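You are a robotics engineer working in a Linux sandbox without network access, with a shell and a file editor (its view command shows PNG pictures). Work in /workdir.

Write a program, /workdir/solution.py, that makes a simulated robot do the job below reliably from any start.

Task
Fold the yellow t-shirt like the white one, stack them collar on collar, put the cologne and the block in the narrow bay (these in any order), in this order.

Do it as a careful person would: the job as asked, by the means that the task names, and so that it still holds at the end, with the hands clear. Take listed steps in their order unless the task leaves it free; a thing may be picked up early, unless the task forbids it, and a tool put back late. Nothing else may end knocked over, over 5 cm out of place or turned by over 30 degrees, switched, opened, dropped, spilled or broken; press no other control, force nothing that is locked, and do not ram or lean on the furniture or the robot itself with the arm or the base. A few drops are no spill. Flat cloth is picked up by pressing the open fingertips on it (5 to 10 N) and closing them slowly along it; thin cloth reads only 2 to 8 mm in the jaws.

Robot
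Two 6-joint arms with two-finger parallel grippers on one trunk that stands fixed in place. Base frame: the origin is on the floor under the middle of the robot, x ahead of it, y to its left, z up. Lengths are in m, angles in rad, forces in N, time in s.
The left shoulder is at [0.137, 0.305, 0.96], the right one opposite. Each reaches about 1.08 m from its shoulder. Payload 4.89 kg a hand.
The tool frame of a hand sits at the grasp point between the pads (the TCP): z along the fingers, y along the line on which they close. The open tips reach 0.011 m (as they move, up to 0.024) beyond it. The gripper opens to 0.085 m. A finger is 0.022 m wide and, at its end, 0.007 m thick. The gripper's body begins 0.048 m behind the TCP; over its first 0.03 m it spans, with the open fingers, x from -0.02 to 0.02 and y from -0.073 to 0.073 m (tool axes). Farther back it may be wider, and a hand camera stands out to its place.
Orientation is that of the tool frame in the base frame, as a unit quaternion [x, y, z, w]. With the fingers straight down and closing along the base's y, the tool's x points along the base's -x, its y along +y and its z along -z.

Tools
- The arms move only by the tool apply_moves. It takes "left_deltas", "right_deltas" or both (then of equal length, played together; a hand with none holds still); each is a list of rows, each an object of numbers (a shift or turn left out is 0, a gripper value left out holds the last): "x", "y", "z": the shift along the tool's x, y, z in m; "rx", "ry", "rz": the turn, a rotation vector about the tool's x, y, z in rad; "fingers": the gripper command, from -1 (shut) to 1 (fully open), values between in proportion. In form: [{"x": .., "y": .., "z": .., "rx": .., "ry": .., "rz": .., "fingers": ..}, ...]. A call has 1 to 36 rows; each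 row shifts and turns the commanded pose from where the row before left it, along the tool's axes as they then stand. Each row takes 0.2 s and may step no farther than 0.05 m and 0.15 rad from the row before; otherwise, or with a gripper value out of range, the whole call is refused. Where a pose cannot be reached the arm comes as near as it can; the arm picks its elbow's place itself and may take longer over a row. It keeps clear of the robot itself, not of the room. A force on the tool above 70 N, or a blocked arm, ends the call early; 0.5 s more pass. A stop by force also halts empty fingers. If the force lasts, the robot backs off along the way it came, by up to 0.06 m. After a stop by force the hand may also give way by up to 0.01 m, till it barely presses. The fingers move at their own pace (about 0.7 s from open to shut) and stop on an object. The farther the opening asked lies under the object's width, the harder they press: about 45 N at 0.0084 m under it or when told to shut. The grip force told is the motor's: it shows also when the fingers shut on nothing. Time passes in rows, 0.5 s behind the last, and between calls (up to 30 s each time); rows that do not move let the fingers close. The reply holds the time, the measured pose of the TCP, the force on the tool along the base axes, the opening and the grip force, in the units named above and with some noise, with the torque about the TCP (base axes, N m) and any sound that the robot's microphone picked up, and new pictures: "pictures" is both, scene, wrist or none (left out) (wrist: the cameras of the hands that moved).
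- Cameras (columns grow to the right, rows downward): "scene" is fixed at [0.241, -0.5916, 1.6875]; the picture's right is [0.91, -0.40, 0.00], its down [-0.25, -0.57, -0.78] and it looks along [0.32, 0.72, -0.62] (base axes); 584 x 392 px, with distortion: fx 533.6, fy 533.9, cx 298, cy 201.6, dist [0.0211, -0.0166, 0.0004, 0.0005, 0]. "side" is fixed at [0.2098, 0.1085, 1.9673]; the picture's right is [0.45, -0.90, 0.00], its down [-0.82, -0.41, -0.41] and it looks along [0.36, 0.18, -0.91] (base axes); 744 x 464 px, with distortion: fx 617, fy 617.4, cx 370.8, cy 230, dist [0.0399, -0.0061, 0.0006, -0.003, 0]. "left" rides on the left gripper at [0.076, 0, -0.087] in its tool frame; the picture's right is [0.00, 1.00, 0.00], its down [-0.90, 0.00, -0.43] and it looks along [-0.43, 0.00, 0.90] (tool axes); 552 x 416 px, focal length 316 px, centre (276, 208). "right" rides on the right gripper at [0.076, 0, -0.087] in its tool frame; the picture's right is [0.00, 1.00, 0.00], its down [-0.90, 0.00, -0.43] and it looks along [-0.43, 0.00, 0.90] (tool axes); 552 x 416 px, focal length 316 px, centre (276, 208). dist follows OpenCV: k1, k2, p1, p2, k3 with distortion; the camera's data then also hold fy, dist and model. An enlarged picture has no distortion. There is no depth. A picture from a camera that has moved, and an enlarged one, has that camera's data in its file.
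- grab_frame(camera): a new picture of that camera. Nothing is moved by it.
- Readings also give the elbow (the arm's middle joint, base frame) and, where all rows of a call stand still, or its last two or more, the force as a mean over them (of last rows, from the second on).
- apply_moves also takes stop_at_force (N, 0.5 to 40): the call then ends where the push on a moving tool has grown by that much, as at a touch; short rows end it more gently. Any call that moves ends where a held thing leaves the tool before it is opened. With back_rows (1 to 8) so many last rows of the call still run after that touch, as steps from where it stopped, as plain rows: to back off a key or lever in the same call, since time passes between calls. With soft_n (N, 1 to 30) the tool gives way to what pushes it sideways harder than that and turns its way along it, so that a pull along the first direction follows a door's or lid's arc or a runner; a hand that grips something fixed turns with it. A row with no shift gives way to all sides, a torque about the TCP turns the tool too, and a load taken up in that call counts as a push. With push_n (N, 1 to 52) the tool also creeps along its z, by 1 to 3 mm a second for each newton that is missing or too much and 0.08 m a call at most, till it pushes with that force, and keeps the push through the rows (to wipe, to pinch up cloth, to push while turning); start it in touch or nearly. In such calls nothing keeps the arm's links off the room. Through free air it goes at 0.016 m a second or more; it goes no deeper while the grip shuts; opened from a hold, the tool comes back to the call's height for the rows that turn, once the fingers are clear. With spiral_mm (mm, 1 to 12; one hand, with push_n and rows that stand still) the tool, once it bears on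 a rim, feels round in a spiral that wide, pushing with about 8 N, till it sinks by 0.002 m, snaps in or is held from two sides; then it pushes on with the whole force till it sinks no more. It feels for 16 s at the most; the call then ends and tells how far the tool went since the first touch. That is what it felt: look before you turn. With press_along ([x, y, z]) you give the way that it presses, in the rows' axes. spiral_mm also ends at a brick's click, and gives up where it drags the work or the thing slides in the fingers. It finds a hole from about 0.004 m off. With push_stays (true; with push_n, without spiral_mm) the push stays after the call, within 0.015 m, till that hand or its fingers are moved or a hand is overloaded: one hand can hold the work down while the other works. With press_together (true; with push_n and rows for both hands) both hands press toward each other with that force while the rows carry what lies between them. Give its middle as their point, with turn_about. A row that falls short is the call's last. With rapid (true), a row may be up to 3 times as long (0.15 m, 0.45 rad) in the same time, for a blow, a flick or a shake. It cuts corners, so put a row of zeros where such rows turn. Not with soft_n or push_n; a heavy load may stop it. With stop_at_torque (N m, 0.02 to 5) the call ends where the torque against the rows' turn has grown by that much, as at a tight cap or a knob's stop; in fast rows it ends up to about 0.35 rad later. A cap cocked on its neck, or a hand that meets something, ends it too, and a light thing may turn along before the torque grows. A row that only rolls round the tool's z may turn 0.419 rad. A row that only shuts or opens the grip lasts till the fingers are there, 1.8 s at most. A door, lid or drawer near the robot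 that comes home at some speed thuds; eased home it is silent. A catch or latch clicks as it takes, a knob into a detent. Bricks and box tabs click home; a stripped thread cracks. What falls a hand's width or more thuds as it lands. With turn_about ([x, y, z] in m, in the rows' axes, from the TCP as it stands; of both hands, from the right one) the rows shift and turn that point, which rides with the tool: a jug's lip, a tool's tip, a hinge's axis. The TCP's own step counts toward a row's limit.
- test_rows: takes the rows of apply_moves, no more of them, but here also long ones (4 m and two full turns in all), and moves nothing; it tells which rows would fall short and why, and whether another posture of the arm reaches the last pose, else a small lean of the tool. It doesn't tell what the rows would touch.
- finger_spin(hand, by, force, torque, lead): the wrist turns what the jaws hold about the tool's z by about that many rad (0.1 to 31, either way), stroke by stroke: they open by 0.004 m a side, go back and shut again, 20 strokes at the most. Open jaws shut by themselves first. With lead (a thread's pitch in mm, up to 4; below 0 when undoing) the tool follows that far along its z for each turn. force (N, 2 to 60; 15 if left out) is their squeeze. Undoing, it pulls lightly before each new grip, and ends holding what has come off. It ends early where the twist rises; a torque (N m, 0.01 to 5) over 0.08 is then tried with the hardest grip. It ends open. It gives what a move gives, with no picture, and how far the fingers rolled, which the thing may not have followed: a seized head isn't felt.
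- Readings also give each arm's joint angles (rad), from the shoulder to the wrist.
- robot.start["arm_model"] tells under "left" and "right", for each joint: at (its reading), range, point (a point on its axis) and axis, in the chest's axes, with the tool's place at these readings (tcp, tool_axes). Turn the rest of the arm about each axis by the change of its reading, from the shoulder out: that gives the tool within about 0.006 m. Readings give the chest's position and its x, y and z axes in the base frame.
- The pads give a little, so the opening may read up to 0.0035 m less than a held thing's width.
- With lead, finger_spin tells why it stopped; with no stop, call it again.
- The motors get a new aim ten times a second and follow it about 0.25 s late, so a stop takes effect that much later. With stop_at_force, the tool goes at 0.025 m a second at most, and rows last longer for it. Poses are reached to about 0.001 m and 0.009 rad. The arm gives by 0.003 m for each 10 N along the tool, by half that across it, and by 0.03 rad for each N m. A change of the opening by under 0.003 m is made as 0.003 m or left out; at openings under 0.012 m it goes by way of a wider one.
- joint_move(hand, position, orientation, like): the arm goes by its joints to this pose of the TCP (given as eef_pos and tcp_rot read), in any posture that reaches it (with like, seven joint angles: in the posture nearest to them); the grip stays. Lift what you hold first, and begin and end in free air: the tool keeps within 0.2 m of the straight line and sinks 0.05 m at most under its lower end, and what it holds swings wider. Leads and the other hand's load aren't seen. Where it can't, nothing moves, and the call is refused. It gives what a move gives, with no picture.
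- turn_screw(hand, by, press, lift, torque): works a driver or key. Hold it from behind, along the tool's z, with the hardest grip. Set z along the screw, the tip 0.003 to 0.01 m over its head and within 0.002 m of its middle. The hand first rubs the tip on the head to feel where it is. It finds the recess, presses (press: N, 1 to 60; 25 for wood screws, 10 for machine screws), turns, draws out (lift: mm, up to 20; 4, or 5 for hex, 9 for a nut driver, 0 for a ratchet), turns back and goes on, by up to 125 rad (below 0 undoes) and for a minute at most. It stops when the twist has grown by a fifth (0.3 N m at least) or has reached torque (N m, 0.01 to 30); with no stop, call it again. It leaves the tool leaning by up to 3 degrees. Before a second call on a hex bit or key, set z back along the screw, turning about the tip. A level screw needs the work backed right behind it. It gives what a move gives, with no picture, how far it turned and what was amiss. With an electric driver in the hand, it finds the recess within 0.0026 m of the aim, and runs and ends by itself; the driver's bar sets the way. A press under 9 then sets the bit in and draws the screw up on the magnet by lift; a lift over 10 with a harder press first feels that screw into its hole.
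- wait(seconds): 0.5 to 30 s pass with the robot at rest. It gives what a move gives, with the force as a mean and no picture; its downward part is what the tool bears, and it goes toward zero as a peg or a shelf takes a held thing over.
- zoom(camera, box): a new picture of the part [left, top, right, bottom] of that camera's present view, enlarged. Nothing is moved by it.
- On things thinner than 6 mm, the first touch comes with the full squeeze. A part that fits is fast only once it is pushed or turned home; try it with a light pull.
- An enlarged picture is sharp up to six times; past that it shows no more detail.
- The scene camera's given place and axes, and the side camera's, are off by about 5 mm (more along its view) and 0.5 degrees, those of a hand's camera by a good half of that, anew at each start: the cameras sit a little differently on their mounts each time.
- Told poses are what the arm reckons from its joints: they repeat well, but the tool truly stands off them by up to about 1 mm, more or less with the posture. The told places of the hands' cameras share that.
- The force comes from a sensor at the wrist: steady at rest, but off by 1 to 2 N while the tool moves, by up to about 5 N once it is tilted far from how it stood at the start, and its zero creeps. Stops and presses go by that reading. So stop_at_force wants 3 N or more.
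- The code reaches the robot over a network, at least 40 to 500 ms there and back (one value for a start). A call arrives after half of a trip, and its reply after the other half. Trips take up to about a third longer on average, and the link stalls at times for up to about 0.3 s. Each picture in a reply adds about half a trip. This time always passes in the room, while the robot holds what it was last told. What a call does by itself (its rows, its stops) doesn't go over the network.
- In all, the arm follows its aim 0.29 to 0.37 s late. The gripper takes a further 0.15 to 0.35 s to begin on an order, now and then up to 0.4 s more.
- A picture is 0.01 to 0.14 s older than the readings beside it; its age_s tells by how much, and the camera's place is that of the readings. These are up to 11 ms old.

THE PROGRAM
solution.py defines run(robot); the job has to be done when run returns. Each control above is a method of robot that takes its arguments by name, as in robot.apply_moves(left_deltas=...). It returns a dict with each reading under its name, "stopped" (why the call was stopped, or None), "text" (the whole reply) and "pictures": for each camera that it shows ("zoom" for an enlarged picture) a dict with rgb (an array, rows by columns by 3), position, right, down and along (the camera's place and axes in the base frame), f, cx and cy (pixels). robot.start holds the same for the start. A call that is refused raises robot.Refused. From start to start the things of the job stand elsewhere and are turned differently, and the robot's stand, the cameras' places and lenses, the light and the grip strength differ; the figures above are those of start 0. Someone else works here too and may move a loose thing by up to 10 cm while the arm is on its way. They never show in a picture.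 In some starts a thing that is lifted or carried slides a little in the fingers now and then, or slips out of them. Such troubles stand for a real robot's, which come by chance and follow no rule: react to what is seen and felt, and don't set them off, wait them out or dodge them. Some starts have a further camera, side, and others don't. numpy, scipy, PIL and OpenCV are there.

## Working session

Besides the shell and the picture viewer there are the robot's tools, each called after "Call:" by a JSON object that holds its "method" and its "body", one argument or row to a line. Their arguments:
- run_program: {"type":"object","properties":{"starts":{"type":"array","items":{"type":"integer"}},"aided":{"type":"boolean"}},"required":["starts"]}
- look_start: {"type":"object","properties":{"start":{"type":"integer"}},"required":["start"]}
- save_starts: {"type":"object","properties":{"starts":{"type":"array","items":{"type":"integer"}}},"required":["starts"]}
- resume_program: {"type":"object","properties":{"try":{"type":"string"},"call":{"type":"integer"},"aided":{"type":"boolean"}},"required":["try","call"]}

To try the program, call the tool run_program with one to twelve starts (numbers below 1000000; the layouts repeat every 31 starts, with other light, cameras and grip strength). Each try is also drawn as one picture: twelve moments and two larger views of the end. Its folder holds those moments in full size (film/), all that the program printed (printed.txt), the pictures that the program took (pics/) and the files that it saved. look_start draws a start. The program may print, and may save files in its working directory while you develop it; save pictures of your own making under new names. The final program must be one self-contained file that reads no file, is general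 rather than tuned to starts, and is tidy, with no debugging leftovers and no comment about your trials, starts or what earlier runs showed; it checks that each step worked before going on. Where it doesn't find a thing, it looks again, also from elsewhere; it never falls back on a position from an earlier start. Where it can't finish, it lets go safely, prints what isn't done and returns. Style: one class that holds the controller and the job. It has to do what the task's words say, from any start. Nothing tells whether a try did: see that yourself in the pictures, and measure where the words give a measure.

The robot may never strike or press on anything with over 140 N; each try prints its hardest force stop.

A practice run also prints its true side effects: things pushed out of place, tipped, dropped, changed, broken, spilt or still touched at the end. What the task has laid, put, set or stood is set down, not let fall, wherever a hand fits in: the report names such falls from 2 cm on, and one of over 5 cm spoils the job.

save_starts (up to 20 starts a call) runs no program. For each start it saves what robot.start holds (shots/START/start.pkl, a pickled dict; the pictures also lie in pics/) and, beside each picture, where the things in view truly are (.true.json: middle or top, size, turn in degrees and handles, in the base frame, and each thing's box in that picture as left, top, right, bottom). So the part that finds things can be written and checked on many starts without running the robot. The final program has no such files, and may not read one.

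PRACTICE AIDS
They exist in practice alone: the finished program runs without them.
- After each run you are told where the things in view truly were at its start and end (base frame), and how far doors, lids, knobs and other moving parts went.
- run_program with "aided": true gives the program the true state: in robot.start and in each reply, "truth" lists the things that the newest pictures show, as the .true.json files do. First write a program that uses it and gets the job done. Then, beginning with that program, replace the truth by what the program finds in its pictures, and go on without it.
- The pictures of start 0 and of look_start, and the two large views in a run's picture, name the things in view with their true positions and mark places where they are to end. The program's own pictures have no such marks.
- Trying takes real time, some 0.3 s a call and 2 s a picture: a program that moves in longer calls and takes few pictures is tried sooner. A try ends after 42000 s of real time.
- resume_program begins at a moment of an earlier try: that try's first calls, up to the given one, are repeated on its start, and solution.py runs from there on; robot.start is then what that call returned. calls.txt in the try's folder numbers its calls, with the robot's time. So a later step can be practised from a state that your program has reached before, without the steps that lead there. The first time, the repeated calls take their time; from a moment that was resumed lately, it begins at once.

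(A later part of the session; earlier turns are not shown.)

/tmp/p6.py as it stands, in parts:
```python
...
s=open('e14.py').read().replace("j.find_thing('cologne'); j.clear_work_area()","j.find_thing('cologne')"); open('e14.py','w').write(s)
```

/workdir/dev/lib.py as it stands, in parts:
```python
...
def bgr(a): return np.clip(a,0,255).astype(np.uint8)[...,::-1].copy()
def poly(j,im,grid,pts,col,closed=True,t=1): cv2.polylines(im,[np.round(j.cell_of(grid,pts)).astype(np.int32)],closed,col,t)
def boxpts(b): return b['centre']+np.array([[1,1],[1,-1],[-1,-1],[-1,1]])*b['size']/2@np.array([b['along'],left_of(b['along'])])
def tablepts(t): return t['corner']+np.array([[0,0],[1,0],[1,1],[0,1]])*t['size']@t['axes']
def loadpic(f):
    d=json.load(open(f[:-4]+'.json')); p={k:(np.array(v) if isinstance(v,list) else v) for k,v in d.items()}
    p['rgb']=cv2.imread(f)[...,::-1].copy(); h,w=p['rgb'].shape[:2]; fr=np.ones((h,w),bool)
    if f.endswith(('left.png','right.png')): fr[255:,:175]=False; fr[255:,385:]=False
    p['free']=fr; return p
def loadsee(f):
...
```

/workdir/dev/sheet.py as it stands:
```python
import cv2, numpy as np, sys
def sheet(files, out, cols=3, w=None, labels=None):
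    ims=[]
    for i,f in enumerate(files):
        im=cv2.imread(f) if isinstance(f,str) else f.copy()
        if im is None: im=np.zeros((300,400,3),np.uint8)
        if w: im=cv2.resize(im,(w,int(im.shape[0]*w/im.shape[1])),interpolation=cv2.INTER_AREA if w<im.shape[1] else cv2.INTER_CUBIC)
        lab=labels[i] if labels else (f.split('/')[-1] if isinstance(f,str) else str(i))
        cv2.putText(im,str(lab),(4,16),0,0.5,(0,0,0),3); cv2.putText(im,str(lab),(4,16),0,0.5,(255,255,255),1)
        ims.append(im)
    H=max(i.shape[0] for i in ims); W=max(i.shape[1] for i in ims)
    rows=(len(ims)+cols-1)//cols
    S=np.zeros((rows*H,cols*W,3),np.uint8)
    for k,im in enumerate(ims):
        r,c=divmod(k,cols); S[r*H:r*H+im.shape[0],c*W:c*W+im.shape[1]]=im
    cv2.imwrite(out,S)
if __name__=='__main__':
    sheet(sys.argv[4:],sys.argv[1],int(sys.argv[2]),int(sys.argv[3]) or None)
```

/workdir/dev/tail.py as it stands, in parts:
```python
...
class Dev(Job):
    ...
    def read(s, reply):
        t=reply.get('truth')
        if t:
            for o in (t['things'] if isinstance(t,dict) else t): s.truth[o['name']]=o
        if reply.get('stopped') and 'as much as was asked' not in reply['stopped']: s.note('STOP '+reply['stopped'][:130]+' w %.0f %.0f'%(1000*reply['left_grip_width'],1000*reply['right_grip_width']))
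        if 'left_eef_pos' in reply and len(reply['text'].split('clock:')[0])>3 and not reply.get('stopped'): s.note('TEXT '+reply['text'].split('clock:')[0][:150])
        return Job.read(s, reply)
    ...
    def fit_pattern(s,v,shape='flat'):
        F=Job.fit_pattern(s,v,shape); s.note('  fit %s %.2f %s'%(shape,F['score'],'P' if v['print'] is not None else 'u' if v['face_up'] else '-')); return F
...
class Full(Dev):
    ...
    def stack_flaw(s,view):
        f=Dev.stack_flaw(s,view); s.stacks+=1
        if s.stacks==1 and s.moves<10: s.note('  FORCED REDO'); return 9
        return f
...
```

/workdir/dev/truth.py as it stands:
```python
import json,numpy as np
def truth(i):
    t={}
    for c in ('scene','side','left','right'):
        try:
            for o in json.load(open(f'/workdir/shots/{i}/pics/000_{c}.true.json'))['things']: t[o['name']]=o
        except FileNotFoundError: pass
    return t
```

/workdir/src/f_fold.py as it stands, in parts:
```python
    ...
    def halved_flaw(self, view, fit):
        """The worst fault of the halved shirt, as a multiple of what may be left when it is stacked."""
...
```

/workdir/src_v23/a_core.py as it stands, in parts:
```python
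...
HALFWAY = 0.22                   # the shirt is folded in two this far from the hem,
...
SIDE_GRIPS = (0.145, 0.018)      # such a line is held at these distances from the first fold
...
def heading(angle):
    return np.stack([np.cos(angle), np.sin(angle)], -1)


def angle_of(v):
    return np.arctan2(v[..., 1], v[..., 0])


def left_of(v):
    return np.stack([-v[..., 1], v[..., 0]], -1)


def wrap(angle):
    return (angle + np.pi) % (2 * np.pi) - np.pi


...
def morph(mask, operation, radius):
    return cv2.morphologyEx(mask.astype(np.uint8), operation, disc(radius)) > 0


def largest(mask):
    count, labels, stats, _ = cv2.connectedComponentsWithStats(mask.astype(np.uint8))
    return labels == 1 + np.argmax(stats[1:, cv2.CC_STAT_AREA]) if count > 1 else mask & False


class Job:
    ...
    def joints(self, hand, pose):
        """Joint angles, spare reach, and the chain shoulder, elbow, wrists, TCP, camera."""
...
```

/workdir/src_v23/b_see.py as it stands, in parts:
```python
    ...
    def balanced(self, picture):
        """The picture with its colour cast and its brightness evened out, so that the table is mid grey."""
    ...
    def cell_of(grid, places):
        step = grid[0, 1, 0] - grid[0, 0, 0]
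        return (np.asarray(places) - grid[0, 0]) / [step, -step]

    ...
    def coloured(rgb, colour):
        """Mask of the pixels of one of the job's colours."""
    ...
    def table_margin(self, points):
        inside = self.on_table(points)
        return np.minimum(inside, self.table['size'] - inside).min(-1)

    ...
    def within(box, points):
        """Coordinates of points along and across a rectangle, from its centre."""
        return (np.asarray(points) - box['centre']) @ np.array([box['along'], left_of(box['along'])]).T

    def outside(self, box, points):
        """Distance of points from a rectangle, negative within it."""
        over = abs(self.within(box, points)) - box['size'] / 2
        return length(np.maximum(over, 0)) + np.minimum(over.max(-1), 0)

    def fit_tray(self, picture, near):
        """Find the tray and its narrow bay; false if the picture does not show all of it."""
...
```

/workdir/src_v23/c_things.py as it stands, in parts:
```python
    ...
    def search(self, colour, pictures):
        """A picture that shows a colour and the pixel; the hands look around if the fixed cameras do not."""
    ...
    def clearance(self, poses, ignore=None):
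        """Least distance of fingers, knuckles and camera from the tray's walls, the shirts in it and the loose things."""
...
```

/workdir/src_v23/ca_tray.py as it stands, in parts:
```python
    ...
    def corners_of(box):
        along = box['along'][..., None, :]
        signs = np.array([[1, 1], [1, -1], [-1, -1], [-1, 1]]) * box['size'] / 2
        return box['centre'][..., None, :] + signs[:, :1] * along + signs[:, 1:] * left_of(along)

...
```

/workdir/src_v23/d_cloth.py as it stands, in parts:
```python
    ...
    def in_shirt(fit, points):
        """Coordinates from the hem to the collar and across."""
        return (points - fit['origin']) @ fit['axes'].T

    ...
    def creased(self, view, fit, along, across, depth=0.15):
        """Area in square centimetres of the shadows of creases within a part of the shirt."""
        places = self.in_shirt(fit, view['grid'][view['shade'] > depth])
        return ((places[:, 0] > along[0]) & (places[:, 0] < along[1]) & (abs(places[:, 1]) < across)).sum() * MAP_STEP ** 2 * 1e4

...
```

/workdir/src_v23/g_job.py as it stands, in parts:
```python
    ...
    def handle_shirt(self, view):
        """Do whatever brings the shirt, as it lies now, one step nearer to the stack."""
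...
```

View /workdir/view/b.png

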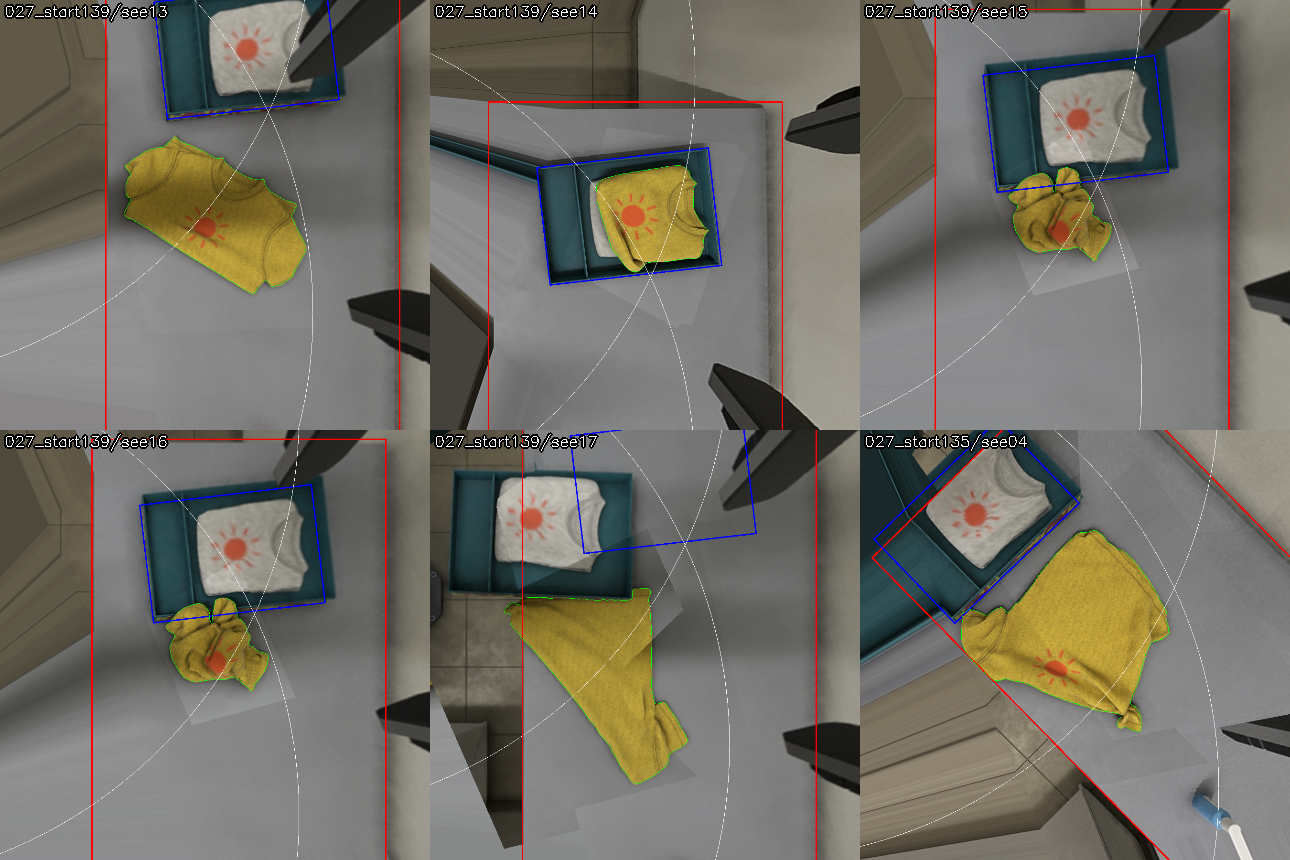

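View /workdir/view/a.png

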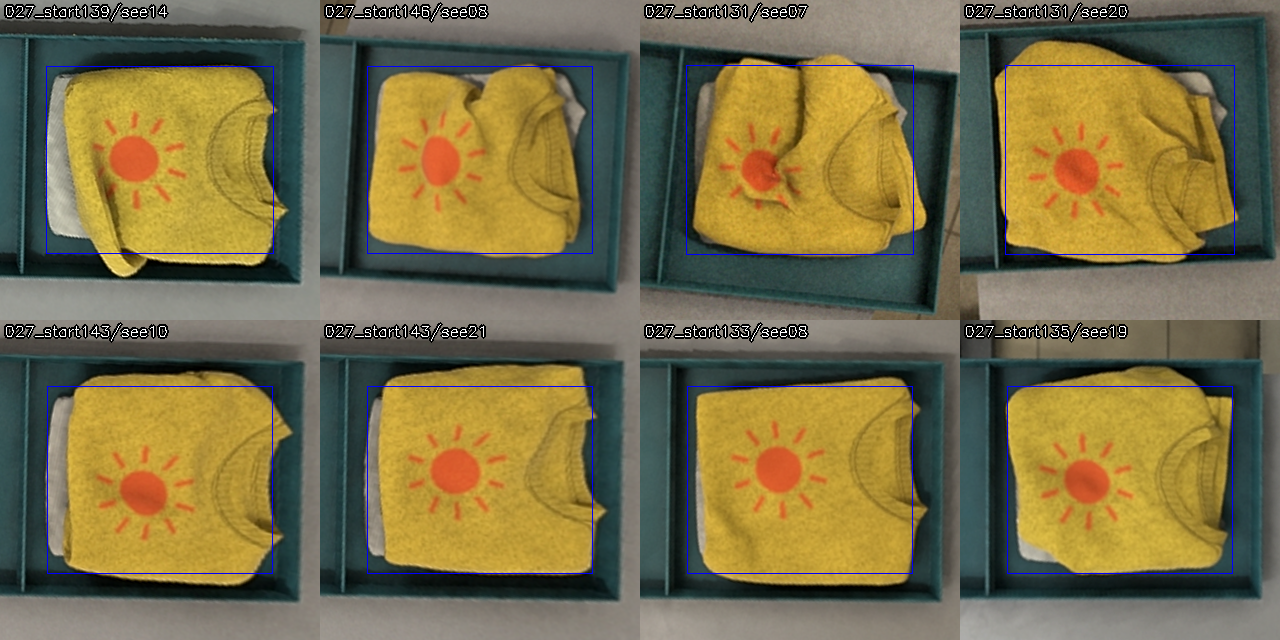

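```bash
cd /workdir/dev && cat > t_tmp.py <<'EOF'
from lib import *
ims=[]
for f in ('027_start135/see04','027_start139/see16'):
    j,v,d=loadsee('/workdir/runs/%s.pkl'%f); j.shirt_outline=v['outline'][::4]
    for k in('shape','holds','moves','tray_home','tray_aside','tray_drawn'): setattr(j,k,d[k])
    j.note=print; im=bgr(v['rgb']); g=v['grid']; poly(j,im,g,tablepts(j.table),(0,0,255)); poly(j,im,g,boxpts(j.tray),(255,0,0))
    def spread(poses,*a,**k):
        global P
        P=poses
        for h,p in poses.items():
            print(h,p,'clear',j.clearance(p),'out',j.outside(j.tray,p[:2]),'margin',j.table_margin(p[:2]),'joints',j.joints(h,p)[0])
            for s in(1,-1):
                c=p[:2]+s*left_of(heading(p[3]))*(p[6]/2+.0035); poly(j,im,g,boxpts(dict(centre=c,along=heading(p[3]),size=np.array([.022,.007]))),(255,255,255))
    j.spread=spread; j.handle_shirt(v); print(d['call'],j.z)
    c=j.cell_of(g,P['left'][:2]); ims.append(cv2.resize(cv2.getRectSubPix(im,(300,300),(float(c[0]),float(c[1]))),(600,600)))
sheet(ims,'/workdir/view/a.png',2)
EOF
python3 t_tmp.py; sed -n 78,100p ../runs/027_start135/calls.txt; ls ../runs/027_start135/film; grep -n "stopped in row" ../runs/02[0-7]*/log.txt | cut -c1-230
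```

```text
hanging the shirt by its corners
left [ 0.532 -0.066  0.742 -1.557  0.    -0.     0.036] clear 0.003179542868412478 out 0.01863477195407827 margin 0.0575521147004185 joints [ 0.601  0.721  1.613  2.334  1.571 -0.957]
right [ 0.872 -0.28   0.742  1.212  0.     0.     0.036] clear 0.13777390832512254 out 0.40874578225440705 margin 0.149533513832174 joints [ 0.007  1.018  1.015  2.033  1.571 -1.205]
82 0.7402100479843572
hanging the shirt by its corners
left [ 0.892  0.014  0.742 -0.032  0.05  -0.002  0.036] clear 0.009824985491709015 out -0.014240640585474668 margin 0.274846208426781 joints [0.312 1.352 0.346 1.746 1.585 0.28 ]
right [ 0.966 -0.097  0.742  0.874  0.128  0.153  0.036] clear 0.06347111142497658 out 0.10464327318983177 margin 0.266026043097933 joints [ 0.167  1.401  0.285  1.839  1.441 -0.697]
259 0.7395200960931142
78 216.0 s grab_frame
79 216.3 s zoom
80 218.5 s apply_moves
81 218.6 s grab_frame
82 218.9 s zoom
83 224.0 s apply_moves
84 228.0 s apply_moves
85 231.8 s apply_moves
86 233.6 s apply_moves
87 235.2 s apply_moves
88 251.3 s apply_moves
89 258.6 s apply_moves
90 262.5 s apply_moves
91 265.4 s apply_moves
92 265.5 s grab_frame
93 265.9 s zoom
94 268.0 s apply_moves
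95 268.1 s grab_frame
96 268.5 s zoom
97 273.8 s apply_moves
98 275.6 s apply_moves
99 277.2 s apply_moves
100 285.4 s apply_moves
00_0s.png
01_33s.png
02_66s.png
03_111s.png
04_152s.png
05_228s.png
06_304s.png
07_431s.png
08_537s.png
09_744s.png
10_872s.png
11_991s.png
../runs/020_start1/log.txt:6:   48|  67 STOP stopped in row 7 (left hand): the held thing left the tool; the commanded pose is now the measured one w 24 85
../runs/020_start13/log.txt:20:  156| 172 STOP stopped in row 36 (left hand): the held thing left the tool; the commanded pose is now the measured one w 24 85
../runs/020_start25/log.txt:8:   79| 103 STOP stopped in row 16 (left hand): the held thing left the tool; the commanded pose is now the measured one w 24 85
../runs/021_start17/log.txt:6:   52|  63 STOP stopped in row 14 (left hand): the held thing left the tool; the commanded pose is now the measured one w 24 85
../runs/021_start27/log.txt:53:  444|3017 STOP stopped in row 12 (right hand): the force on the tool passed its limit at 90 N (the readings are from after the stop) (hand on the w 76 40
../runs/022_start33/log.txt:49:  384|3453 STOP stopped in row 1 (left hand): the arm was blocked (arm near the other arm); the commanded pose is now the measured one w 26 64
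../runs/023_start63/log.txt:61:  461|3973 STOP stopped in row 12 (left hand): the arm was blocked (arm near the other arm); the commanded pose is now the measured one w 77 40
../runs/023_start63/log.txt:82:  597|4670 STOP stopped in row 1 (left hand): the arm was blocked (arm near the other arm); the commanded pose is now the measured one w 64 26
../runs/023_start70/log.txt:14:  144| 738 STOP stopped in row 13 (left hand): the arm was blocked (arm near the other arm); the commanded pose is now the measured one w 77 40
../runs/023_start82/log.txt:14:  129| 646 STOP stopped in row 12 (left hand): the arm was blocked (arm near the other arm); the commanded pose is now the measured one w 74 40
../runs/023_start85/log.txt:115:  929|6115 STOP stopped in row 3 (left hand): the held thing left the tool; the commanded pose is now the measured one w 0 4
../runs/027_start135/log.txt:24:  218|1421 STOP stopped in row 15 (left hand): the force on the tool passed its limit at 108 N (the readings are from after the stop); the command w 39 36
```

View /workdir/view/a.png

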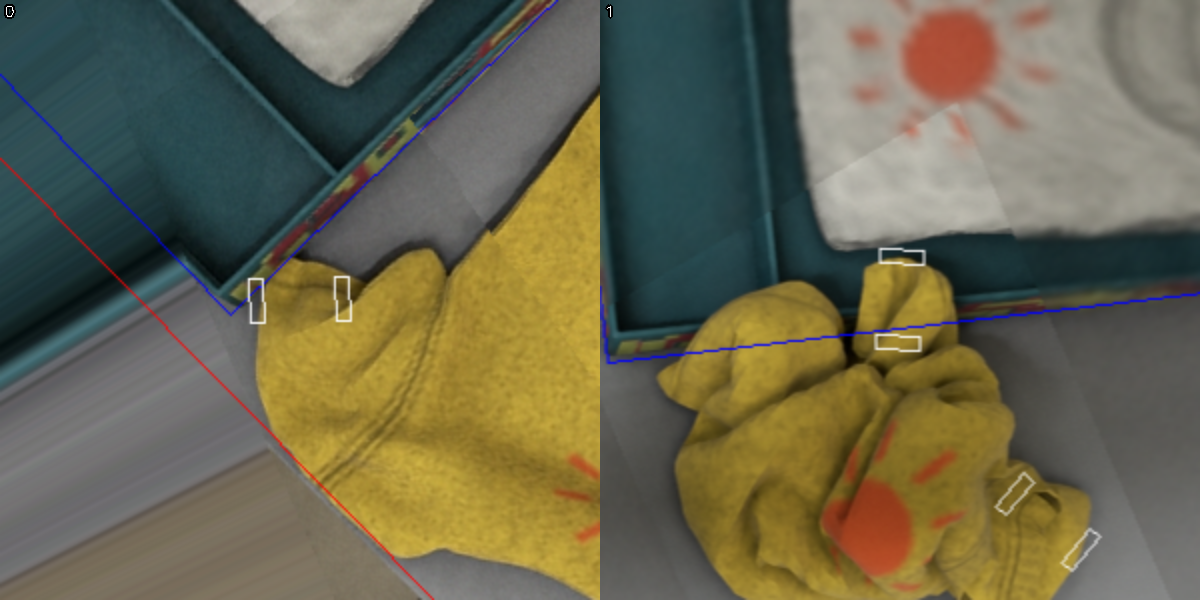

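```bash
cd /workdir/dev && cat > t_turn.py <<'EOF'
from lib import *
import os,re
for R in sorted(sum([glob.glob('/workdir/runs/%s_*'%a) for a in sys.argv[1:]],[])):
    L=open(R+'/log.txt').read().split('\n'); calls=[l.split() for l in open(R+'/calls.txt')]; allp=[x for x in sorted(glob.glob(R+'/pics/*.png')) if '/000_' not in x]
    for i,l in enumerate(L):
        if 'folding the sides' not in l: continue
        k=next((k for k in range(i,len(L)) if '  see' in L[k]),None)
        if k is None or any('lost' in x for x in L[i:k]): continue
        name=re.search(r'see\d+',L[k]).group(0); j,v,d=loadsee(R+'/'+name+'.pkl')
        n=sum(c[-1] in('grab_frame','zoom') for c in calls[:d['call']]); p=loadpic([x for x in allp[n:] if x.endswith(('left.png','right.png'))][0])
        p['raw']=p['rgb']; p['camera']='x'; p=j.balanced(p); t0=j.tray; pile0=j.pile; ok=j.fit_tray(p,t0['centre'])
        fl=[float(x) for x in re.findall(r' (-?\d+\.\d\d)',L[k+1])] if 'folded:' in L[k+1] else [9]
        print(R[-12:],name,L[i-1][-16:],'ok' if ok else 'no','turn %5.1f'%np.degrees(wrap(angle_of(j.tray['along'])-angle_of(t0['along']))),'shift',1000*j.within(pile0,j.pile['centre']),'jut %.3f'%j.table_margin(j.corners_of(t0)).min(),'flaw %.2f'%max(fl),'|',' / '.join(x.split('pinch')[1] for x in L[i:k] if '  pinch' in x))
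EOF
python3 t_turn.py 026 027
```

```text
026_start110 see09  order 1 side -1 ok turn  -0.1 shift [-0.177  0.341] jut -0.059 flaw 0.54 |  l z7 t0.0 w8 F4 r z4 t0.4 w4 F1 /  l z6 t0.0 w8 F6
026_start113 see09   order 1 side 1 ok turn  -0.0 shift [ 0.434 -0.111] jut -0.037 flaw 0.36 |  l z4 t0.0 w8 F5 r z3 t0.1 w2 F5 /  l z4 t0.0 w7 F9
026_start114 see08 order -1 side -1 ok turn   0.0 shift [-0.127  0.101] jut -0.049 flaw 0.46 |  l z4 t0.0 w3 F4 r z4 t0.0 w7 F5 /  r z4 t0.0 w6 F9
026_start116 see09   order 1 side 1 ok turn   0.1 shift [-0.306 -0.138] jut 0.025 flaw 0.36 |  l z6 t0.1 w8 F4 r z6 t0.3 w4 F4 /  l z6 t0.1 w6 F8
026_start117 see11   order 1 side 1 ok turn  -0.1 shift [-0.137  0.182] jut 0.042 flaw 0.58 |  l z5 t0.2 w6 F3 r z4 t0.0 w7 F6 /  l z5 t0.3 w7 F7
026_start119 see09 order -1 side -1 ok turn  -0.0 shift [-0.341  0.065] jut 0.076 flaw 0.66 |  l z5 t0.1 w5 F4 r z6 t0.0 w7 F5 /  r z5 t0.0 w8 F8
026_start121 see07  order 1 side -1 ok turn  -0.1 shift [ 0.132 -0.345] jut 0.050 flaw 0.63 |  l z4 t0.1 w7 F4 r z6 t0.3 w5 F5 /  l z4 t0.1 w7 F6
026_start122 see07 order -1 side -1 ok turn  -0.0 shift [0.054 0.039] jut 0.069 flaw 0.45 |  l z4 t0.0 w6 F4 r z4 t0.0 w7 F7 /  r z4 t0.0 w7 F7
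026_start123 see16   order 1 side 1 ok turn   0.0 shift [-0.021  0.5  ] jut 0.052 flaw 0.69 |  l z8 t0.4 w7 F3 r z4 t0.0 w5 F7 /  l z7 t0.4 w6 F5
026_start124 see10   order 1 side 1 ok turn   0.1 shift [ 0.226 -0.241] jut -0.028 flaw 0.53 |  l z4 t0.0 w6 F5 r z5 t0.1 w6 F6 /  l z4 t0.0 w6 F7
026_start128 see11 order -1 side -1 ok turn  -0.0 shift [ 0.201 -0.253] jut 0.020 flaw 0.74 |  l z5 t0.1 w4 F3 r z4 t0.0 w7 F5 /  r z4 t0.0 w6 F8
027_start126 see15   order 1 side 1 ok turn  -0.2 shift [-0.273 -0.016] jut 0.077 flaw 0.70 |  l z10 t0.3 w6 F2 r z5 t0.1 w6 F6 /  l z9 t0.4 w6 F6
027_start129 see10  order 1 side -1 ok turn  -0.0 shift [ 0.015 -0.208] jut -0.049 flaw 0.61 |  l z7 t0.0 w7 F4 r z6 t0.4 w4 F4 /  l z6 t0.0 w8 F6
027_start129 see21  order 1 side -1 ok turn  -0.1 shift [-0.541  0.148] jut -0.051 flaw 0.48 |  l z8 t0.0 w6 F4 r z5 t0.4 w4 F4
027_start130 see09   order 1 side 1 ok turn  -0.1 shift [ 0.524 -0.028] jut 0.048 flaw 0.49 |  l z4 t0.0 w7 F3 r z7 t0.4 w4 F5 /  l z4 t0.0 w7 F7
027_start130 see15 order -1 side -1 ok turn  -0.1 shift [0.08  0.299] jut 0.048 flaw 0.50 |  l z5 t0.0 w6 F3 r z6 t0.0 w8 F6
027_start131 see07 order -1 side -1 ok turn  -0.2 shift [ 0.023 -0.158] jut -0.054 flaw 9.00 |  l z4 t0.0 w6 F5 r z6 t0.1 w7 F4 /  r z5 t0.1 w6 F6
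027_start131 see20  order 1 side -1 ok turn  -0.3 shift [-0.757  0.296] jut -0.049 flaw 1.51 |  l z5 t0.1 w7 F4 r z7 t0.5 w2 F4
027_start133 see08   order 1 side 1 ok turn  -0.1 shift [0.159 0.808] jut 0.030 flaw 0.93 |  l z6 t0.3 w7 F2 r z6 t0.1 w9 F6 /  l z6 t0.3 w6 F4
027_start133 see15   order 1 side 1 ok turn   0.0 shift [0.172 0.053] jut 0.031 flaw 0.52 |  l z6 t0.3 w7 F3 r z5 t0.1 w4 F4
027_start135 see10   order 1 side 1 ok turn   0.0 shift [ 0.    -0.354] jut -0.017 flaw 0.39 |  l z4 t0.0 w6 F4 r z7 t0.4 w3 F2 /  l z3 t0.0 w6 F7
027_start135 see19   order 1 side 1 ok turn  -0.3 shift [-0.349 -0.107] jut -0.017 flaw 0.89 |  l z5 t0.0 w6 F4 r z6 t0.4 w5 F3
027_start136 see11   order 1 side 1 ok turn   0.1 shift [0.182 0.016] jut 0.022 flaw 0.30 |  l z6 t0.2 w7 F5 r z9 t0.7 w5 F5 /  l z5 t0.1 w8 F7
027_start139 see14   order 1 side 1 ok turn   0.0 shift [-0.059  0.267] jut 0.096 flaw 5.56 |  l z5 t0.0 w6 F4 r z7 t0.4 w6 F6 /  l z4 t0.0 w6 F7
027_start141 see15   order 1 side 1 ok turn   0.1 shift [-0.08   0.402] jut -0.058 flaw 0.72 |  l z5 t0.0 w6 F5 r z7 t0.5 w3 F4 /  l z5 t0.0 w7 F8
027_start143 see10  order 1 side -1 ok turn  -0.0 shift [-0.328  0.248] jut 0.056 flaw 1.16 |  l z7 t0.2 w5 F3 r z4 t0.1 w7 F5 /  l z6 t0.2 w6 F5
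027_start143 see21   order 1 side 1 ok turn   0.1 shift [0.512 0.391] jut 0.056 flaw 1.02 |  l z8 t0.3 w6 F4 r z4 t0.1 w8 F6
027_start143 see27   order 1 side 1 ok turn   0.1 shift [0.47  0.174] jut 0.056 flaw 0.46 |  l z5 t0.1 w8 F3 r z7 t0.3 w4 F6
027_start146 see08  order 1 side -1 ok turn   0.0 shift [0.202 0.199] jut -0.058 flaw 2.12 |  l z5 t0.0 w7 F3 r z6 t0.4 w4 F2 /  l z4 t0.0 w7 F6
027_start146 see20   order 1 side 1 ok turn   0.1 shift [-0.068 -0.004] jut -0.059 flaw 0.21 |  l z6 t0.0 w6 F4 r z5 t0.2 w2 F4
027_start151 see14   order 1 side 1 ok turn   0.0 shift [-0.327  0.108] jut -0.041 flaw 0.46 |  l z5 t0.0 w7 F4 r z6 t0.4 w4 F3 /  l z4 t0.0 w6 F7
```

```bash
cd /workdir/dev && cat > t_half.py <<'EOF'
from lib import *
import re
ims=[];labs=[]
for a in sys.argv[1:]:
    R,n=a.split('/see'); L=open('/workdir/runs/'+R+'/log.txt').read().split('\n'); i=[k for k,l in enumerate(L) if 'see'+n in l][0]
    order,side=map(int,re.search(r'order (-?\d) side (-?\d)',[l for l in L[:i] if 'order' in l][-1]).groups())
    j,v,d=loadsee('/workdir/runs/%s/see%02d.pkl'%(R,int(n)-1)); fit=j.fit_pattern(v,'halved')
    t=np.arange(540)*.001-.27; u=np.arange(290)*.001+0.18; U,V=np.meshgrid(u[::-1],t*side,indexing='ij'); g=fit['origin']+U[...,None]*fit['axes'][0]+V[...,None]*fit['axes'][1]
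    c=j.cell_of(v['grid'],g).astype(np.float32); im=bgr(cv2.remap(v['rgb'],c,None,cv2.INTER_LINEAR)*1.15)
    for gr in SIDE_GRIPS: cv2.circle(im,(270+83,int(290-(HALFWAY+gr-.18)*1000)),4,(255,0,0),1)
    ims.append(cv2.resize(im,(432,232))); labs.append(a+' '+' '.join(re.findall(r' (-?\d+\.\d\d)',L[i+1])) )
sheet(ims,'/workdir/view/a.png',3,labels=labs)
EOF
python3 t_half.py 027_start131/see07 027_start146/see08 027_start139/see14 027_start131/see20 027_start143/see10 027_start143/see21 027_start146/see20 027_start136/see11 027_start135/see10 027_start151/see14 027_start130/see09 027_start129/see10
```

```text
(no output)
```

View /workdir/view/a.png

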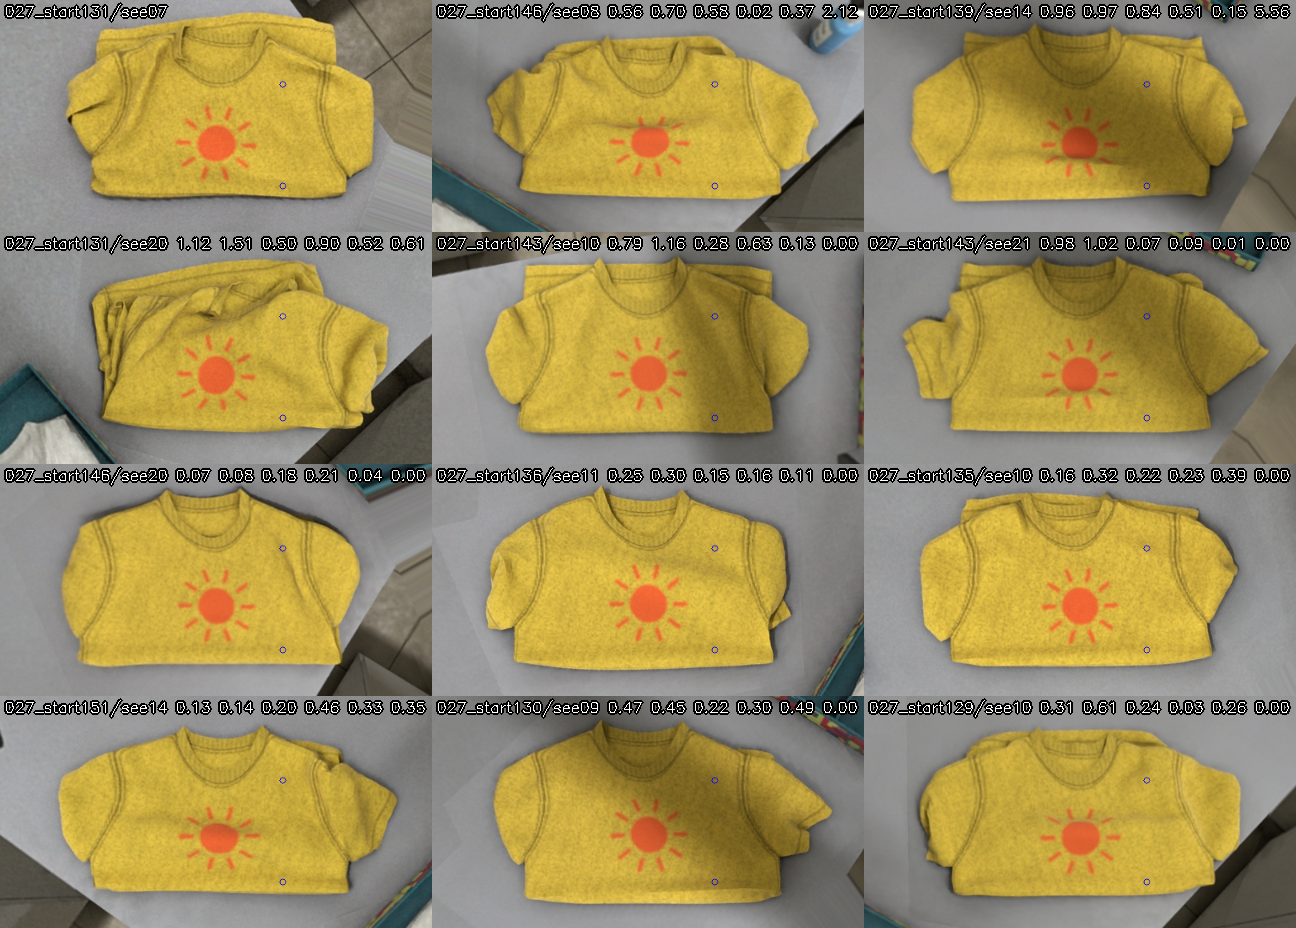

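```bash
cd /workdir/dev && cat > t_pred.py <<'EOF'
from lib import *
import os,re
rows=[]
for R in sorted(sum([glob.glob('/workdir/runs/%s_*'%a) for a in sys.argv[1:]],[])):
    if not os.path.exists(R+'/log.txt'): continue
    L=open(R+'/log.txt').read().split('\n')
    for i,l in enumerate(L):
        if 'folding the sides' not in l: continue
        k=next((k for k in range(i,len(L)) if '  see' in L[k]),None)
        if k is None or any('lost' in x for x in L[i:k]): continue
        n=int(re.search(r'see(\d+)',L[k]).group(1))
        j,v,d=loadsee(R+'/see%02d.pkl'%n); j.worst=lambda **f:f; out=j.stack_flaw(v); out=out if isinstance(out,dict) else dict(none=9)
        j,v,d=loadsee(R+'/see%02d.pkl'%(n-1)); fit=j.fit_pattern(v,'halved'); j.worst=lambda **f:f; h=j.halved_flaw(v,fit)
        if not isinstance(h,dict): continue
        sun=largest(morph(j.coloured(v['rgb'],'orange')&v['mask'],cv2.MORPH_OPEN,8)); s=j.in_shirt(fit,v['grid'][sun]); al,ac=j.in_shirt(fit,v['outline']).T
        w=max(out,key=out.get)
        rows.append((out[w],'%s/see%02d'%(R[14:],n),w,fit['score'],h['length'],h['fold'],h['top'],h['chest'],j.creased(v,fit,(0.355,0.42),0.12,0.22),j.creased(v,fit,(0.25,0.4),0.13,0.25),s[:,0].std()/s[:,1].std(),1000*(s[:,0].mean()-np.median(al[(al<0.3)&(abs(ac)<.11)])),1000*np.ptp(al[abs(ac)<0.11])))
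for r in sorted(rows): print('%5.2f %-24s %-8s score %.2f len %.2f fold %.2f top %5.2f chest %.2f upper %5.1f deep %5.1f round %.2f sun %.0f L %.0f'%r)
EOF
python3 t_pred.py 020 021 022 023 026 027
```

```text
 0.21 022_start34/see08        edges    score 0.59 len 0.20 fold 0.10 top  0.26 chest 0.00 upper   0.9 deep   0.1 round 0.98 sun 77 L 223
 0.21 027_start146/see20       middle   score 0.56 len 0.34 fold 0.08 top  0.49 chest 0.00 upper   0.7 deep   0.0 round 1.01 sun 71 L 217
 0.30 027_start136/see11       size     score 0.62 len 0.08 fold 0.21 top  0.41 chest 0.00 upper   1.7 deep   0.3 round 1.03 sun 81 L 226
 0.32 022_start40/see11        jutting  score 0.69 len 0.25 fold 0.09 top  0.11 chest 0.00 upper   4.0 deep   0.6 round 0.99 sun 71 L 217
 0.32 023_start88/see08        jutting  score 0.59 len 0.23 fold 0.06 top  0.18 chest 0.00 upper   0.6 deep   0.0 round 1.00 sun 71 L 219
 0.35 026_start116/see09       edges    score 0.49 len 0.37 fold 0.30 top  0.19 chest 0.17 upper   4.1 deep   0.2 round 0.90 sun 67 L 215
 0.36 026_start113/see09       jutting  score 0.65 len 0.11 fold 0.12 top  0.18 chest 0.00 upper   1.0 deep   0.8 round 0.98 sun 77 L 221
 0.38 022_start33/see10        jutting  score 0.61 len 0.13 fold 0.14 top  0.39 chest 0.00 upper   1.4 deep   1.8 round 1.00 sun 81 L 228
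 0.39 027_start135/see10       collar   score 0.53 len 0.37 fold 0.12 top  0.31 chest 0.00 upper   3.1 deep   0.1 round 1.03 sun 74 L 215
 0.41 022_start55/see08        edges    score 0.58 len 0.41 fold 0.08 top  0.22 chest 0.00 upper   1.4 deep   0.2 round 0.97 sun 70 L 216
 0.44 022_start48/see10        edges    score 0.45 len 0.76 fold 0.08 top  0.78 chest 0.00 upper   0.9 deep   0.0 round 1.04 sun 77 L 207
 0.45 026_start122/see07       size     score 0.56 len 0.08 fold 0.19 top  0.42 chest 0.00 upper   0.5 deep   0.0 round 0.99 sun 78 L 224
 0.45 027_start143/see27       jutting  score 0.62 len 0.08 fold 0.09 top  0.24 chest 0.00 upper   1.0 deep   0.1 round 1.01 sun 72 L 224
 0.46 026_start114/see08       jutting  score 0.55 len 0.47 fold 0.21 top  0.39 chest 0.00 upper   1.0 deep   0.7 round 0.97 sun 71 L 215
 0.46 027_start151/see14       middle   score 0.55 len 0.75 fold 0.15 top  0.50 chest 0.03 upper   0.4 deep   0.4 round 0.77 sun 66 L 207
 0.47 027_start129/see21       edges    score 0.54 len 0.53 fold 0.26 top  0.51 chest 0.00 upper   0.6 deep   0.0 round 0.92 sun 72 L 214
 0.47 023_start82/see15        jutting  score 0.52 len 0.75 fold 0.27 top  0.56 chest 0.00 upper   1.0 deep   0.0 round 0.97 sun 71 L 208
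 0.48 022_start38/see07        edges    score 0.47 len 0.92 fold 0.11 top  0.65 chest 0.00 upper   0.8 deep   0.1 round 0.87 sun 70 L 205
 0.50 027_start130/see09       collar   score 0.60 len 0.09 fold 0.09 top  0.41 chest 0.00 upper   0.6 deep   0.1 round 0.98 sun 85 L 226
 0.50 023_start63/see07        size     score 0.54 len 0.25 fold 0.18 top  0.20 chest 0.00 upper   1.9 deep   5.2 round 0.99 sun 74 L 219
 0.50 023_start75/see10        jutting  score 0.55 len 0.08 fold 0.28 top  0.41 chest 0.00 upper   0.5 deep   0.1 round 1.00 sun 74 L 223
 0.51 027_start130/see15       edges    score 0.65 len 0.18 fold 0.25 top  0.19 chest 0.00 upper   0.1 deep   0.0 round 1.02 sun 75 L 227
 0.52 027_start133/see15       edges    score 0.66 len 0.01 fold 0.13 top  0.33 chest 0.00 upper   1.2 deep   0.5 round 0.96 sun 80 L 225
 0.53 026_start124/see10       size     score 0.55 len 0.34 fold 0.08 top  0.20 chest 0.00 upper   4.8 deep   0.6 round 1.00 sun 70 L 216
 0.54 022_start42/see08        jutting  score 0.59 len 0.03 fold 0.12 top  0.32 chest 0.00 upper   0.7 deep   0.1 round 0.81 sun 76 L 222
 0.55 026_start110/see09       jutting  score 0.53 len 0.51 fold 0.16 top  0.62 chest 0.00 upper   0.9 deep   0.0 round 1.00 sun 74 L 211
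 0.55 023_start81/see11        middle   score 0.56 len 0.21 fold 0.04 top  0.36 chest 0.00 upper   1.3 deep   0.5 round 1.01 sun 71 L 219
 0.57 026_start117/see11       size     score 0.60 len 0.36 fold 0.08 top  0.15 chest 0.00 upper   2.2 deep   0.0 round 0.93 sun 69 L 217
 0.57 023_start84/see17        middle   score 0.64 len 0.88 fold 0.12 top  0.52 chest 0.00 upper   1.5 deep   0.1 round 0.95 sun 63 L 202
 0.58 023_start70/see07        jutting  score 0.43 len 0.07 fold 0.30 top  0.17 chest 0.00 upper   3.6 deep   2.5 round 0.98 sun 73 L 225
 0.60 022_start36/see08        middle   score 0.73 len 0.15 fold 0.34 top  0.48 chest 0.00 upper   0.4 deep   0.1 round 1.01 sun 79 L 228
 0.60 023_start72/see13        size     score 0.49 len 0.02 fold 0.28 top  0.29 chest 0.00 upper   1.3 deep   0.1 round 0.98 sun 68 L 225
 0.61 027_start129/see10       size     score 0.56 len 0.71 fold 0.18 top  0.37 chest 0.00 upper   2.8 deep   0.0 round 0.89 sun 71 L 208
 0.62 022_start43/see09        size     score 0.64 len 0.23 fold 0.16 top  0.09 chest 0.00 upper   3.9 deep   1.0 round 1.02 sun 72 L 221
 0.63 026_start121/see07       size     score 0.43 len 0.44 fold 0.08 top  0.15 chest 0.00 upper   2.7 deep   2.4 round 1.05 sun 71 L 216
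 0.66 026_start119/see09       size     score 0.55 len 0.28 fold 0.09 top  0.19 chest 0.00 upper   1.2 deep   0.2 round 0.98 sun 72 L 217
 0.69 026_start123/see16       size     score 0.62 len 0.12 fold 0.18 top  0.14 chest 0.00 upper   2.2 deep   0.6 round 0.99 sun 72 L 226
 0.69 027_start126/see15       edges    score 0.58 len 0.21 fold 0.09 top  0.34 chest 0.00 upper   2.4 deep   0.1 round 0.98 sun 69 L 219
 0.74 027_start141/see15       size     score 0.51 len 0.20 fold 0.22 top  0.33 chest 0.12 upper  14.9 deep   9.8 round 0.99 sun 70 L 225
 0.74 026_start128/see11       size     score 0.58 len 0.21 fold 0.13 top  0.24 chest 0.00 upper   0.6 deep   0.1 round 1.01 sun 73 L 222
 0.76 021_start6/see07         size     score 0.42 len 0.57 fold 0.42 top  0.35 chest 0.00 upper   0.8 deep   0.7 round 0.98 sun 90 L 239
 0.77 023_start63/see26        size     score 0.58 len 0.08 fold 0.10 top  0.12 chest 0.16 upper   2.4 deep   0.4 round 0.93 sun 76 L 223
 0.80 021_start4/see07         edges    score 0.55 len 0.31 fold 0.05 top  0.34 chest 0.00 upper   0.1 deep   0.4 round 0.97 sun 85 L 234
 0.82 021_start14/see07        edges    score 0.41 len 0.81 fold 0.45 top  1.01 chest 0.00 upper   1.3 deep   0.9 round 1.01 sun 79 L 206
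 0.87 023_start77/see11        collar   score 0.54 len 0.10 fold 0.46 top  0.18 chest 0.00 upper   0.4 deep   0.1 round 1.01 sun 69 L 229
 0.89 027_start135/see19       size     score 0.39 len 0.07 fold 0.08 top -0.12 chest 0.00 upper   2.1 deep   1.0 round 0.99 sun 66 L 222
 0.93 027_start133/see08       size     score 0.69 len 0.06 fold 0.09 top  0.17 chest 0.00 upper   1.1 deep   0.0 round 1.01 sun 76 L 223
 0.96 021_start27/see07        edges    score 0.52 len 0.62 fold 0.10 top  0.73 chest 0.00 upper   1.0 deep   0.0 round 0.92 sun 79 L 209
 1.02 027_start143/see21       size     score 0.67 len 0.35 fold 0.07 top  0.17 chest 0.20 upper   1.4 deep   0.0 round 0.94 sun 71 L 217
 1.05 023_start90/see07        edges    score 0.49 len 0.16 fold 0.15 top  0.10 chest 0.00 upper   2.3 deep   0.2 round 1.02 sun 72 L 221
 1.11 021_start18/see07        edges    score 0.52 len 0.51 fold 0.59 top  0.48 chest 0.00 upper   0.5 deep   0.2 round 0.99 sun 86 L 237
 1.15 021_start0/see08         edges    score 0.52 len 0.32 fold 0.40 top  0.30 chest 0.00 upper   0.1 deep   0.3 round 0.98 sun 87 L 233
 1.16 027_start143/see10       size     score 0.55 len 0.29 fold 0.09 top  0.22 chest 0.00 upper   2.8 deep   0.5 round 0.98 sun 73 L 218
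 1.33 023_start85/see20        edges    score 0.63 len 0.24 fold 0.25 top  0.29 chest 0.00 upper   0.6 deep   0.2 round 1.00 sun 79 L 221
 1.51 022_start47/see09        chest    score 0.45 len 0.39 fold 0.18 top  0.12 chest 0.01 upper   3.1 deep   2.7 round 1.03 sun 65 L 214
 1.53 027_start131/see20       size     score 0.49 len 0.59 fold 0.37 top  0.50 chest 0.19 upper   8.4 deep  10.0 round 1.04 sun 68 L 214
 2.12 027_start146/see08       chest    score 0.50 len 0.94 fold 0.25 top  0.51 chest 0.45 upper   5.6 deep   0.6 round 0.81 sun 68 L 202
 2.35 023_start63/see17        chest    score 0.50 len 0.24 fold 0.08 top  0.00 chest 0.00 upper   0.1 deep   0.1 round 0.98 sun 67 L 218
 2.79 023_start85/see09        edges    score 0.41 len 0.24 fold 0.10 top -0.09 chest 0.00 upper   0.7 deep   0.2 round 1.00 sun 64 L 221
 2.97 023_start70/see18        chest    score 0.61 len 0.24 fold 0.15 top  0.13 chest 0.00 upper   3.4 deep   1.3 round 1.01 sun 74 L 221
 2.97 021_start28/see07        size     score 0.53 len 0.32 fold 0.11 top  0.21 chest 0.00 upper   3.0 deep   0.0 round 0.99 sun 75 L 222
 5.57 027_start139/see14       chest    score 0.61 len 0.36 fold 0.31 top  0.22 chest 0.72 upper   0.7 deep   0.1 round 0.89 sun 69 L 218
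 9.00 021_start24/see09        none     score 0.65 len 0.14 fold 0.38 top  0.24 chest 0.00 upper   0.4 deep   0.4 round 1.01 sun 78 L 231
 9.00 022_start59/see11        none     score 0.61 len 0.08 fold 0.37 top  0.35 chest 0.00 upper   0.9 deep   0.3 round 0.97 sun 78 L 222
 9.00 027_start131/see07       none     score 0.41 len 0.16 fold 0.15 top -0.24 chest 0.01 upper   1.1 deep   0.2 round 0.93 sun 66 L 230
```

```bash
cd /workdir/dev && cat t_side.py; python3 t_side.py 026 027
```

```text
from lib import *
import re
rows=[]
for R in sorted(sum((glob.glob('/workdir/runs/'+a+'*') for a in sys.argv[1:]),[])):
    L=open(R+'/log.txt').read().split('\n')
    for i,l in enumerate(L):
        if 'folded:' in l:
            see=[re.search(r'see\d+',x).group(0) for x in L[:i] if '  see' in x][-1]
            o,s=map(int,re.search(r'order (\S+) side (\S+)',[x for x in L[:i] if '  order' in x][-1]).groups())
            j,v,d=loadsee(R+'/'+see+'.pkl')
            if v['print'] is None: continue
            P=j.within(j.pile,v['outline'])*[1,s]; sun=j.within(j.pile,v['print'])*[1,s]; h=j.pile['size']/2
            def edge(lo,hi,sg): q=P[(P[:,0]>lo)&(P[:,0]<hi)&(sg*P[:,1]>0.05)]; return np.median(q[:,1])-sg*h[1] if len(q) else np.nan
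            T=d['truth']; col=j.within(j.pile,np.array(T['top_middle'][:2]))*[1,s] if T and 'top_middle' in T else None
            r=1000*np.array([*sun,edge(-0.09,-0.05,1),edge(0.02,0.06,1),edge(-0.09,-0.05,-1),edge(0.02,0.06,-1),P[:,0].min()+h[0],P[:,0].max()-h[0]])
            rows.append(r); print(R[14:],see,o,s,np.round(r),col,T and T['top_z'])
print('sun along, across | last edge fold, collar | first edge fold, collar | ends'); print(np.nanmedian(rows,0)); print(T)
026_start110 see09 1 -1 [-21.   6. -10.   1.  12.   2.  10.   4.] None 0.811
026_start113 see09 1 1 [-32.  -0.  -6.   3.   4.   5.  -4.  -0.] None 0.805
026_start114 see08 -1 -1 [-31.  -7. -12.  -1.   5.  -7.  -3.   2.] None 0.801
026_start116 see09 1 1 [-32.   1.  -8.  -1.   8.  -4.   6.   8.] None 0.801
026_start117 see11 1 1 [-31.  -5.  -6.   3.  -2.  -3.   2.   6.] None 0.794
026_start119 see09 -1 -1 [-29.  11.  -2.   8.   4.  -4.   2.   3.] None 0.797
026_start121 see07 1 -1 [-30.   6.  -5.   5.   2.  -6.   2.   6.] None 0.803
026_start122 see07 -1 -1 [-30.  -2.  -9.   3.  -1.  -6.  -3.   6.] None 0.8
026_start123 see16 1 1 [-18.   7.  -2.   8.   8.  -2.   8.  10.] None 0.796
026_start124 see10 1 1 [-34.   2.  -2.   1.  -7.  -8.  -1.  -2.] None 0.8
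026_start128 see11 -1 -1 [-33.  15.   3.  10.  -3.  -3.   0.   6.] None 0.801
027_start126 see15 1 1 [-36.   4.  -1.  13.   4.   5.   4.   9.] None 0.793
027_start129 see10 1 -1 [-35.   1. -11.   1.   6.   6.   7.  -7.] None 0.805
027_start129 see21 1 -1 [-32.  -2. -10.  10.   5.   5.   6.   5.] None 0.804
027_start130 see09 1 1 [-15.  -6. -12.   2.  -1.   2.   1.  11.] None 0.798
027_start130 see15 -1 -1 [-24.   1.   4.   5.  -1.   1.   8.  11.] None 0.804
027_start131 see20 1 -1 [-42.  11.  -3.   7. -24.   5. -10.   3.] None 0.807
027_start133 see08 1 1 [-21.  11.  -5.   4.  -3. -11.  10.  14.] None 0.803
027_start133 see15 1 1 [-19.   5. -11.  -1.  -7.  -4.   6.  11.] None 0.798
027_start135 see10 1 1 [-30.  -6.  -6.   2.  -1.   0.   2.  -3.] None 0.798
027_start135 see19 1 1 [-33.  -2.   3.  19.  20.   4.  -0.   1.] None 0.8
027_start136 see11 1 1 [-26.  -2.  -4.   3.   5.   1.  -1.   6.] None 0.799
027_start136 see12 1 1 [-25.  -2.  -4.   3.   6.   1.  -0.   6.] None 0.801
027_start139 see14 1 1 [-25.   1.  -6.  -0.  14.  -9.  18.  13.] None 0.806
027_start141 see15 1 1 [-24.  -0.  -5.  -1. -11.  -7.   8.   4.] None 0.8
027_start143 see10 1 -1 [-15.  12.  -2.  10.   2. -14.  17.  17.] None 0.801
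027_start143 see21 1 1 [-24.   9.  12.  21.   9.  -0.  13.  11.] None 0.796
027_start143 see27 1 1 [-26.  12.   9.   1.   8.   4.   1.   0.] None 0.798
027_start146 see08 1 -1 [-39.   2. -10.   2.   8.   1.   3. -12.] None 0.813
027_start146 see20 1 1 [-33.  -5. -10.   0.   8.  -1.   1.   1.] None 0.801
027_start151 see14 1 1 [-31.  11.  -8.   2.   3.   3.  -3.  -3.] None 0.807
sun along, across | last edge fold, collar | first edge fold, collar | ends
[-30.431   1.229  -4.988   2.617   4.035  -0.016   2.125   5.707]
{'name': 'yellow t-shirt', 'centre': [0.549, 0.511, 0.778], 'corners': [[0.539, 0.651, 0.774], [0.428, 0.483, 0.779], [0.567, 0.391, 0.784], [0.677, 0.524, 0.773]], 'top_z': 0.807, 'own_corners': [[0.599, 0.591, 0.766], [0.626, 0.554, 0.766], [0.533, 0.549, 0.766], [0.592, 0.519, 0.775]], 'lies_open': 0.26, 'neck': [0.602, 0.606, 0.768]}
```

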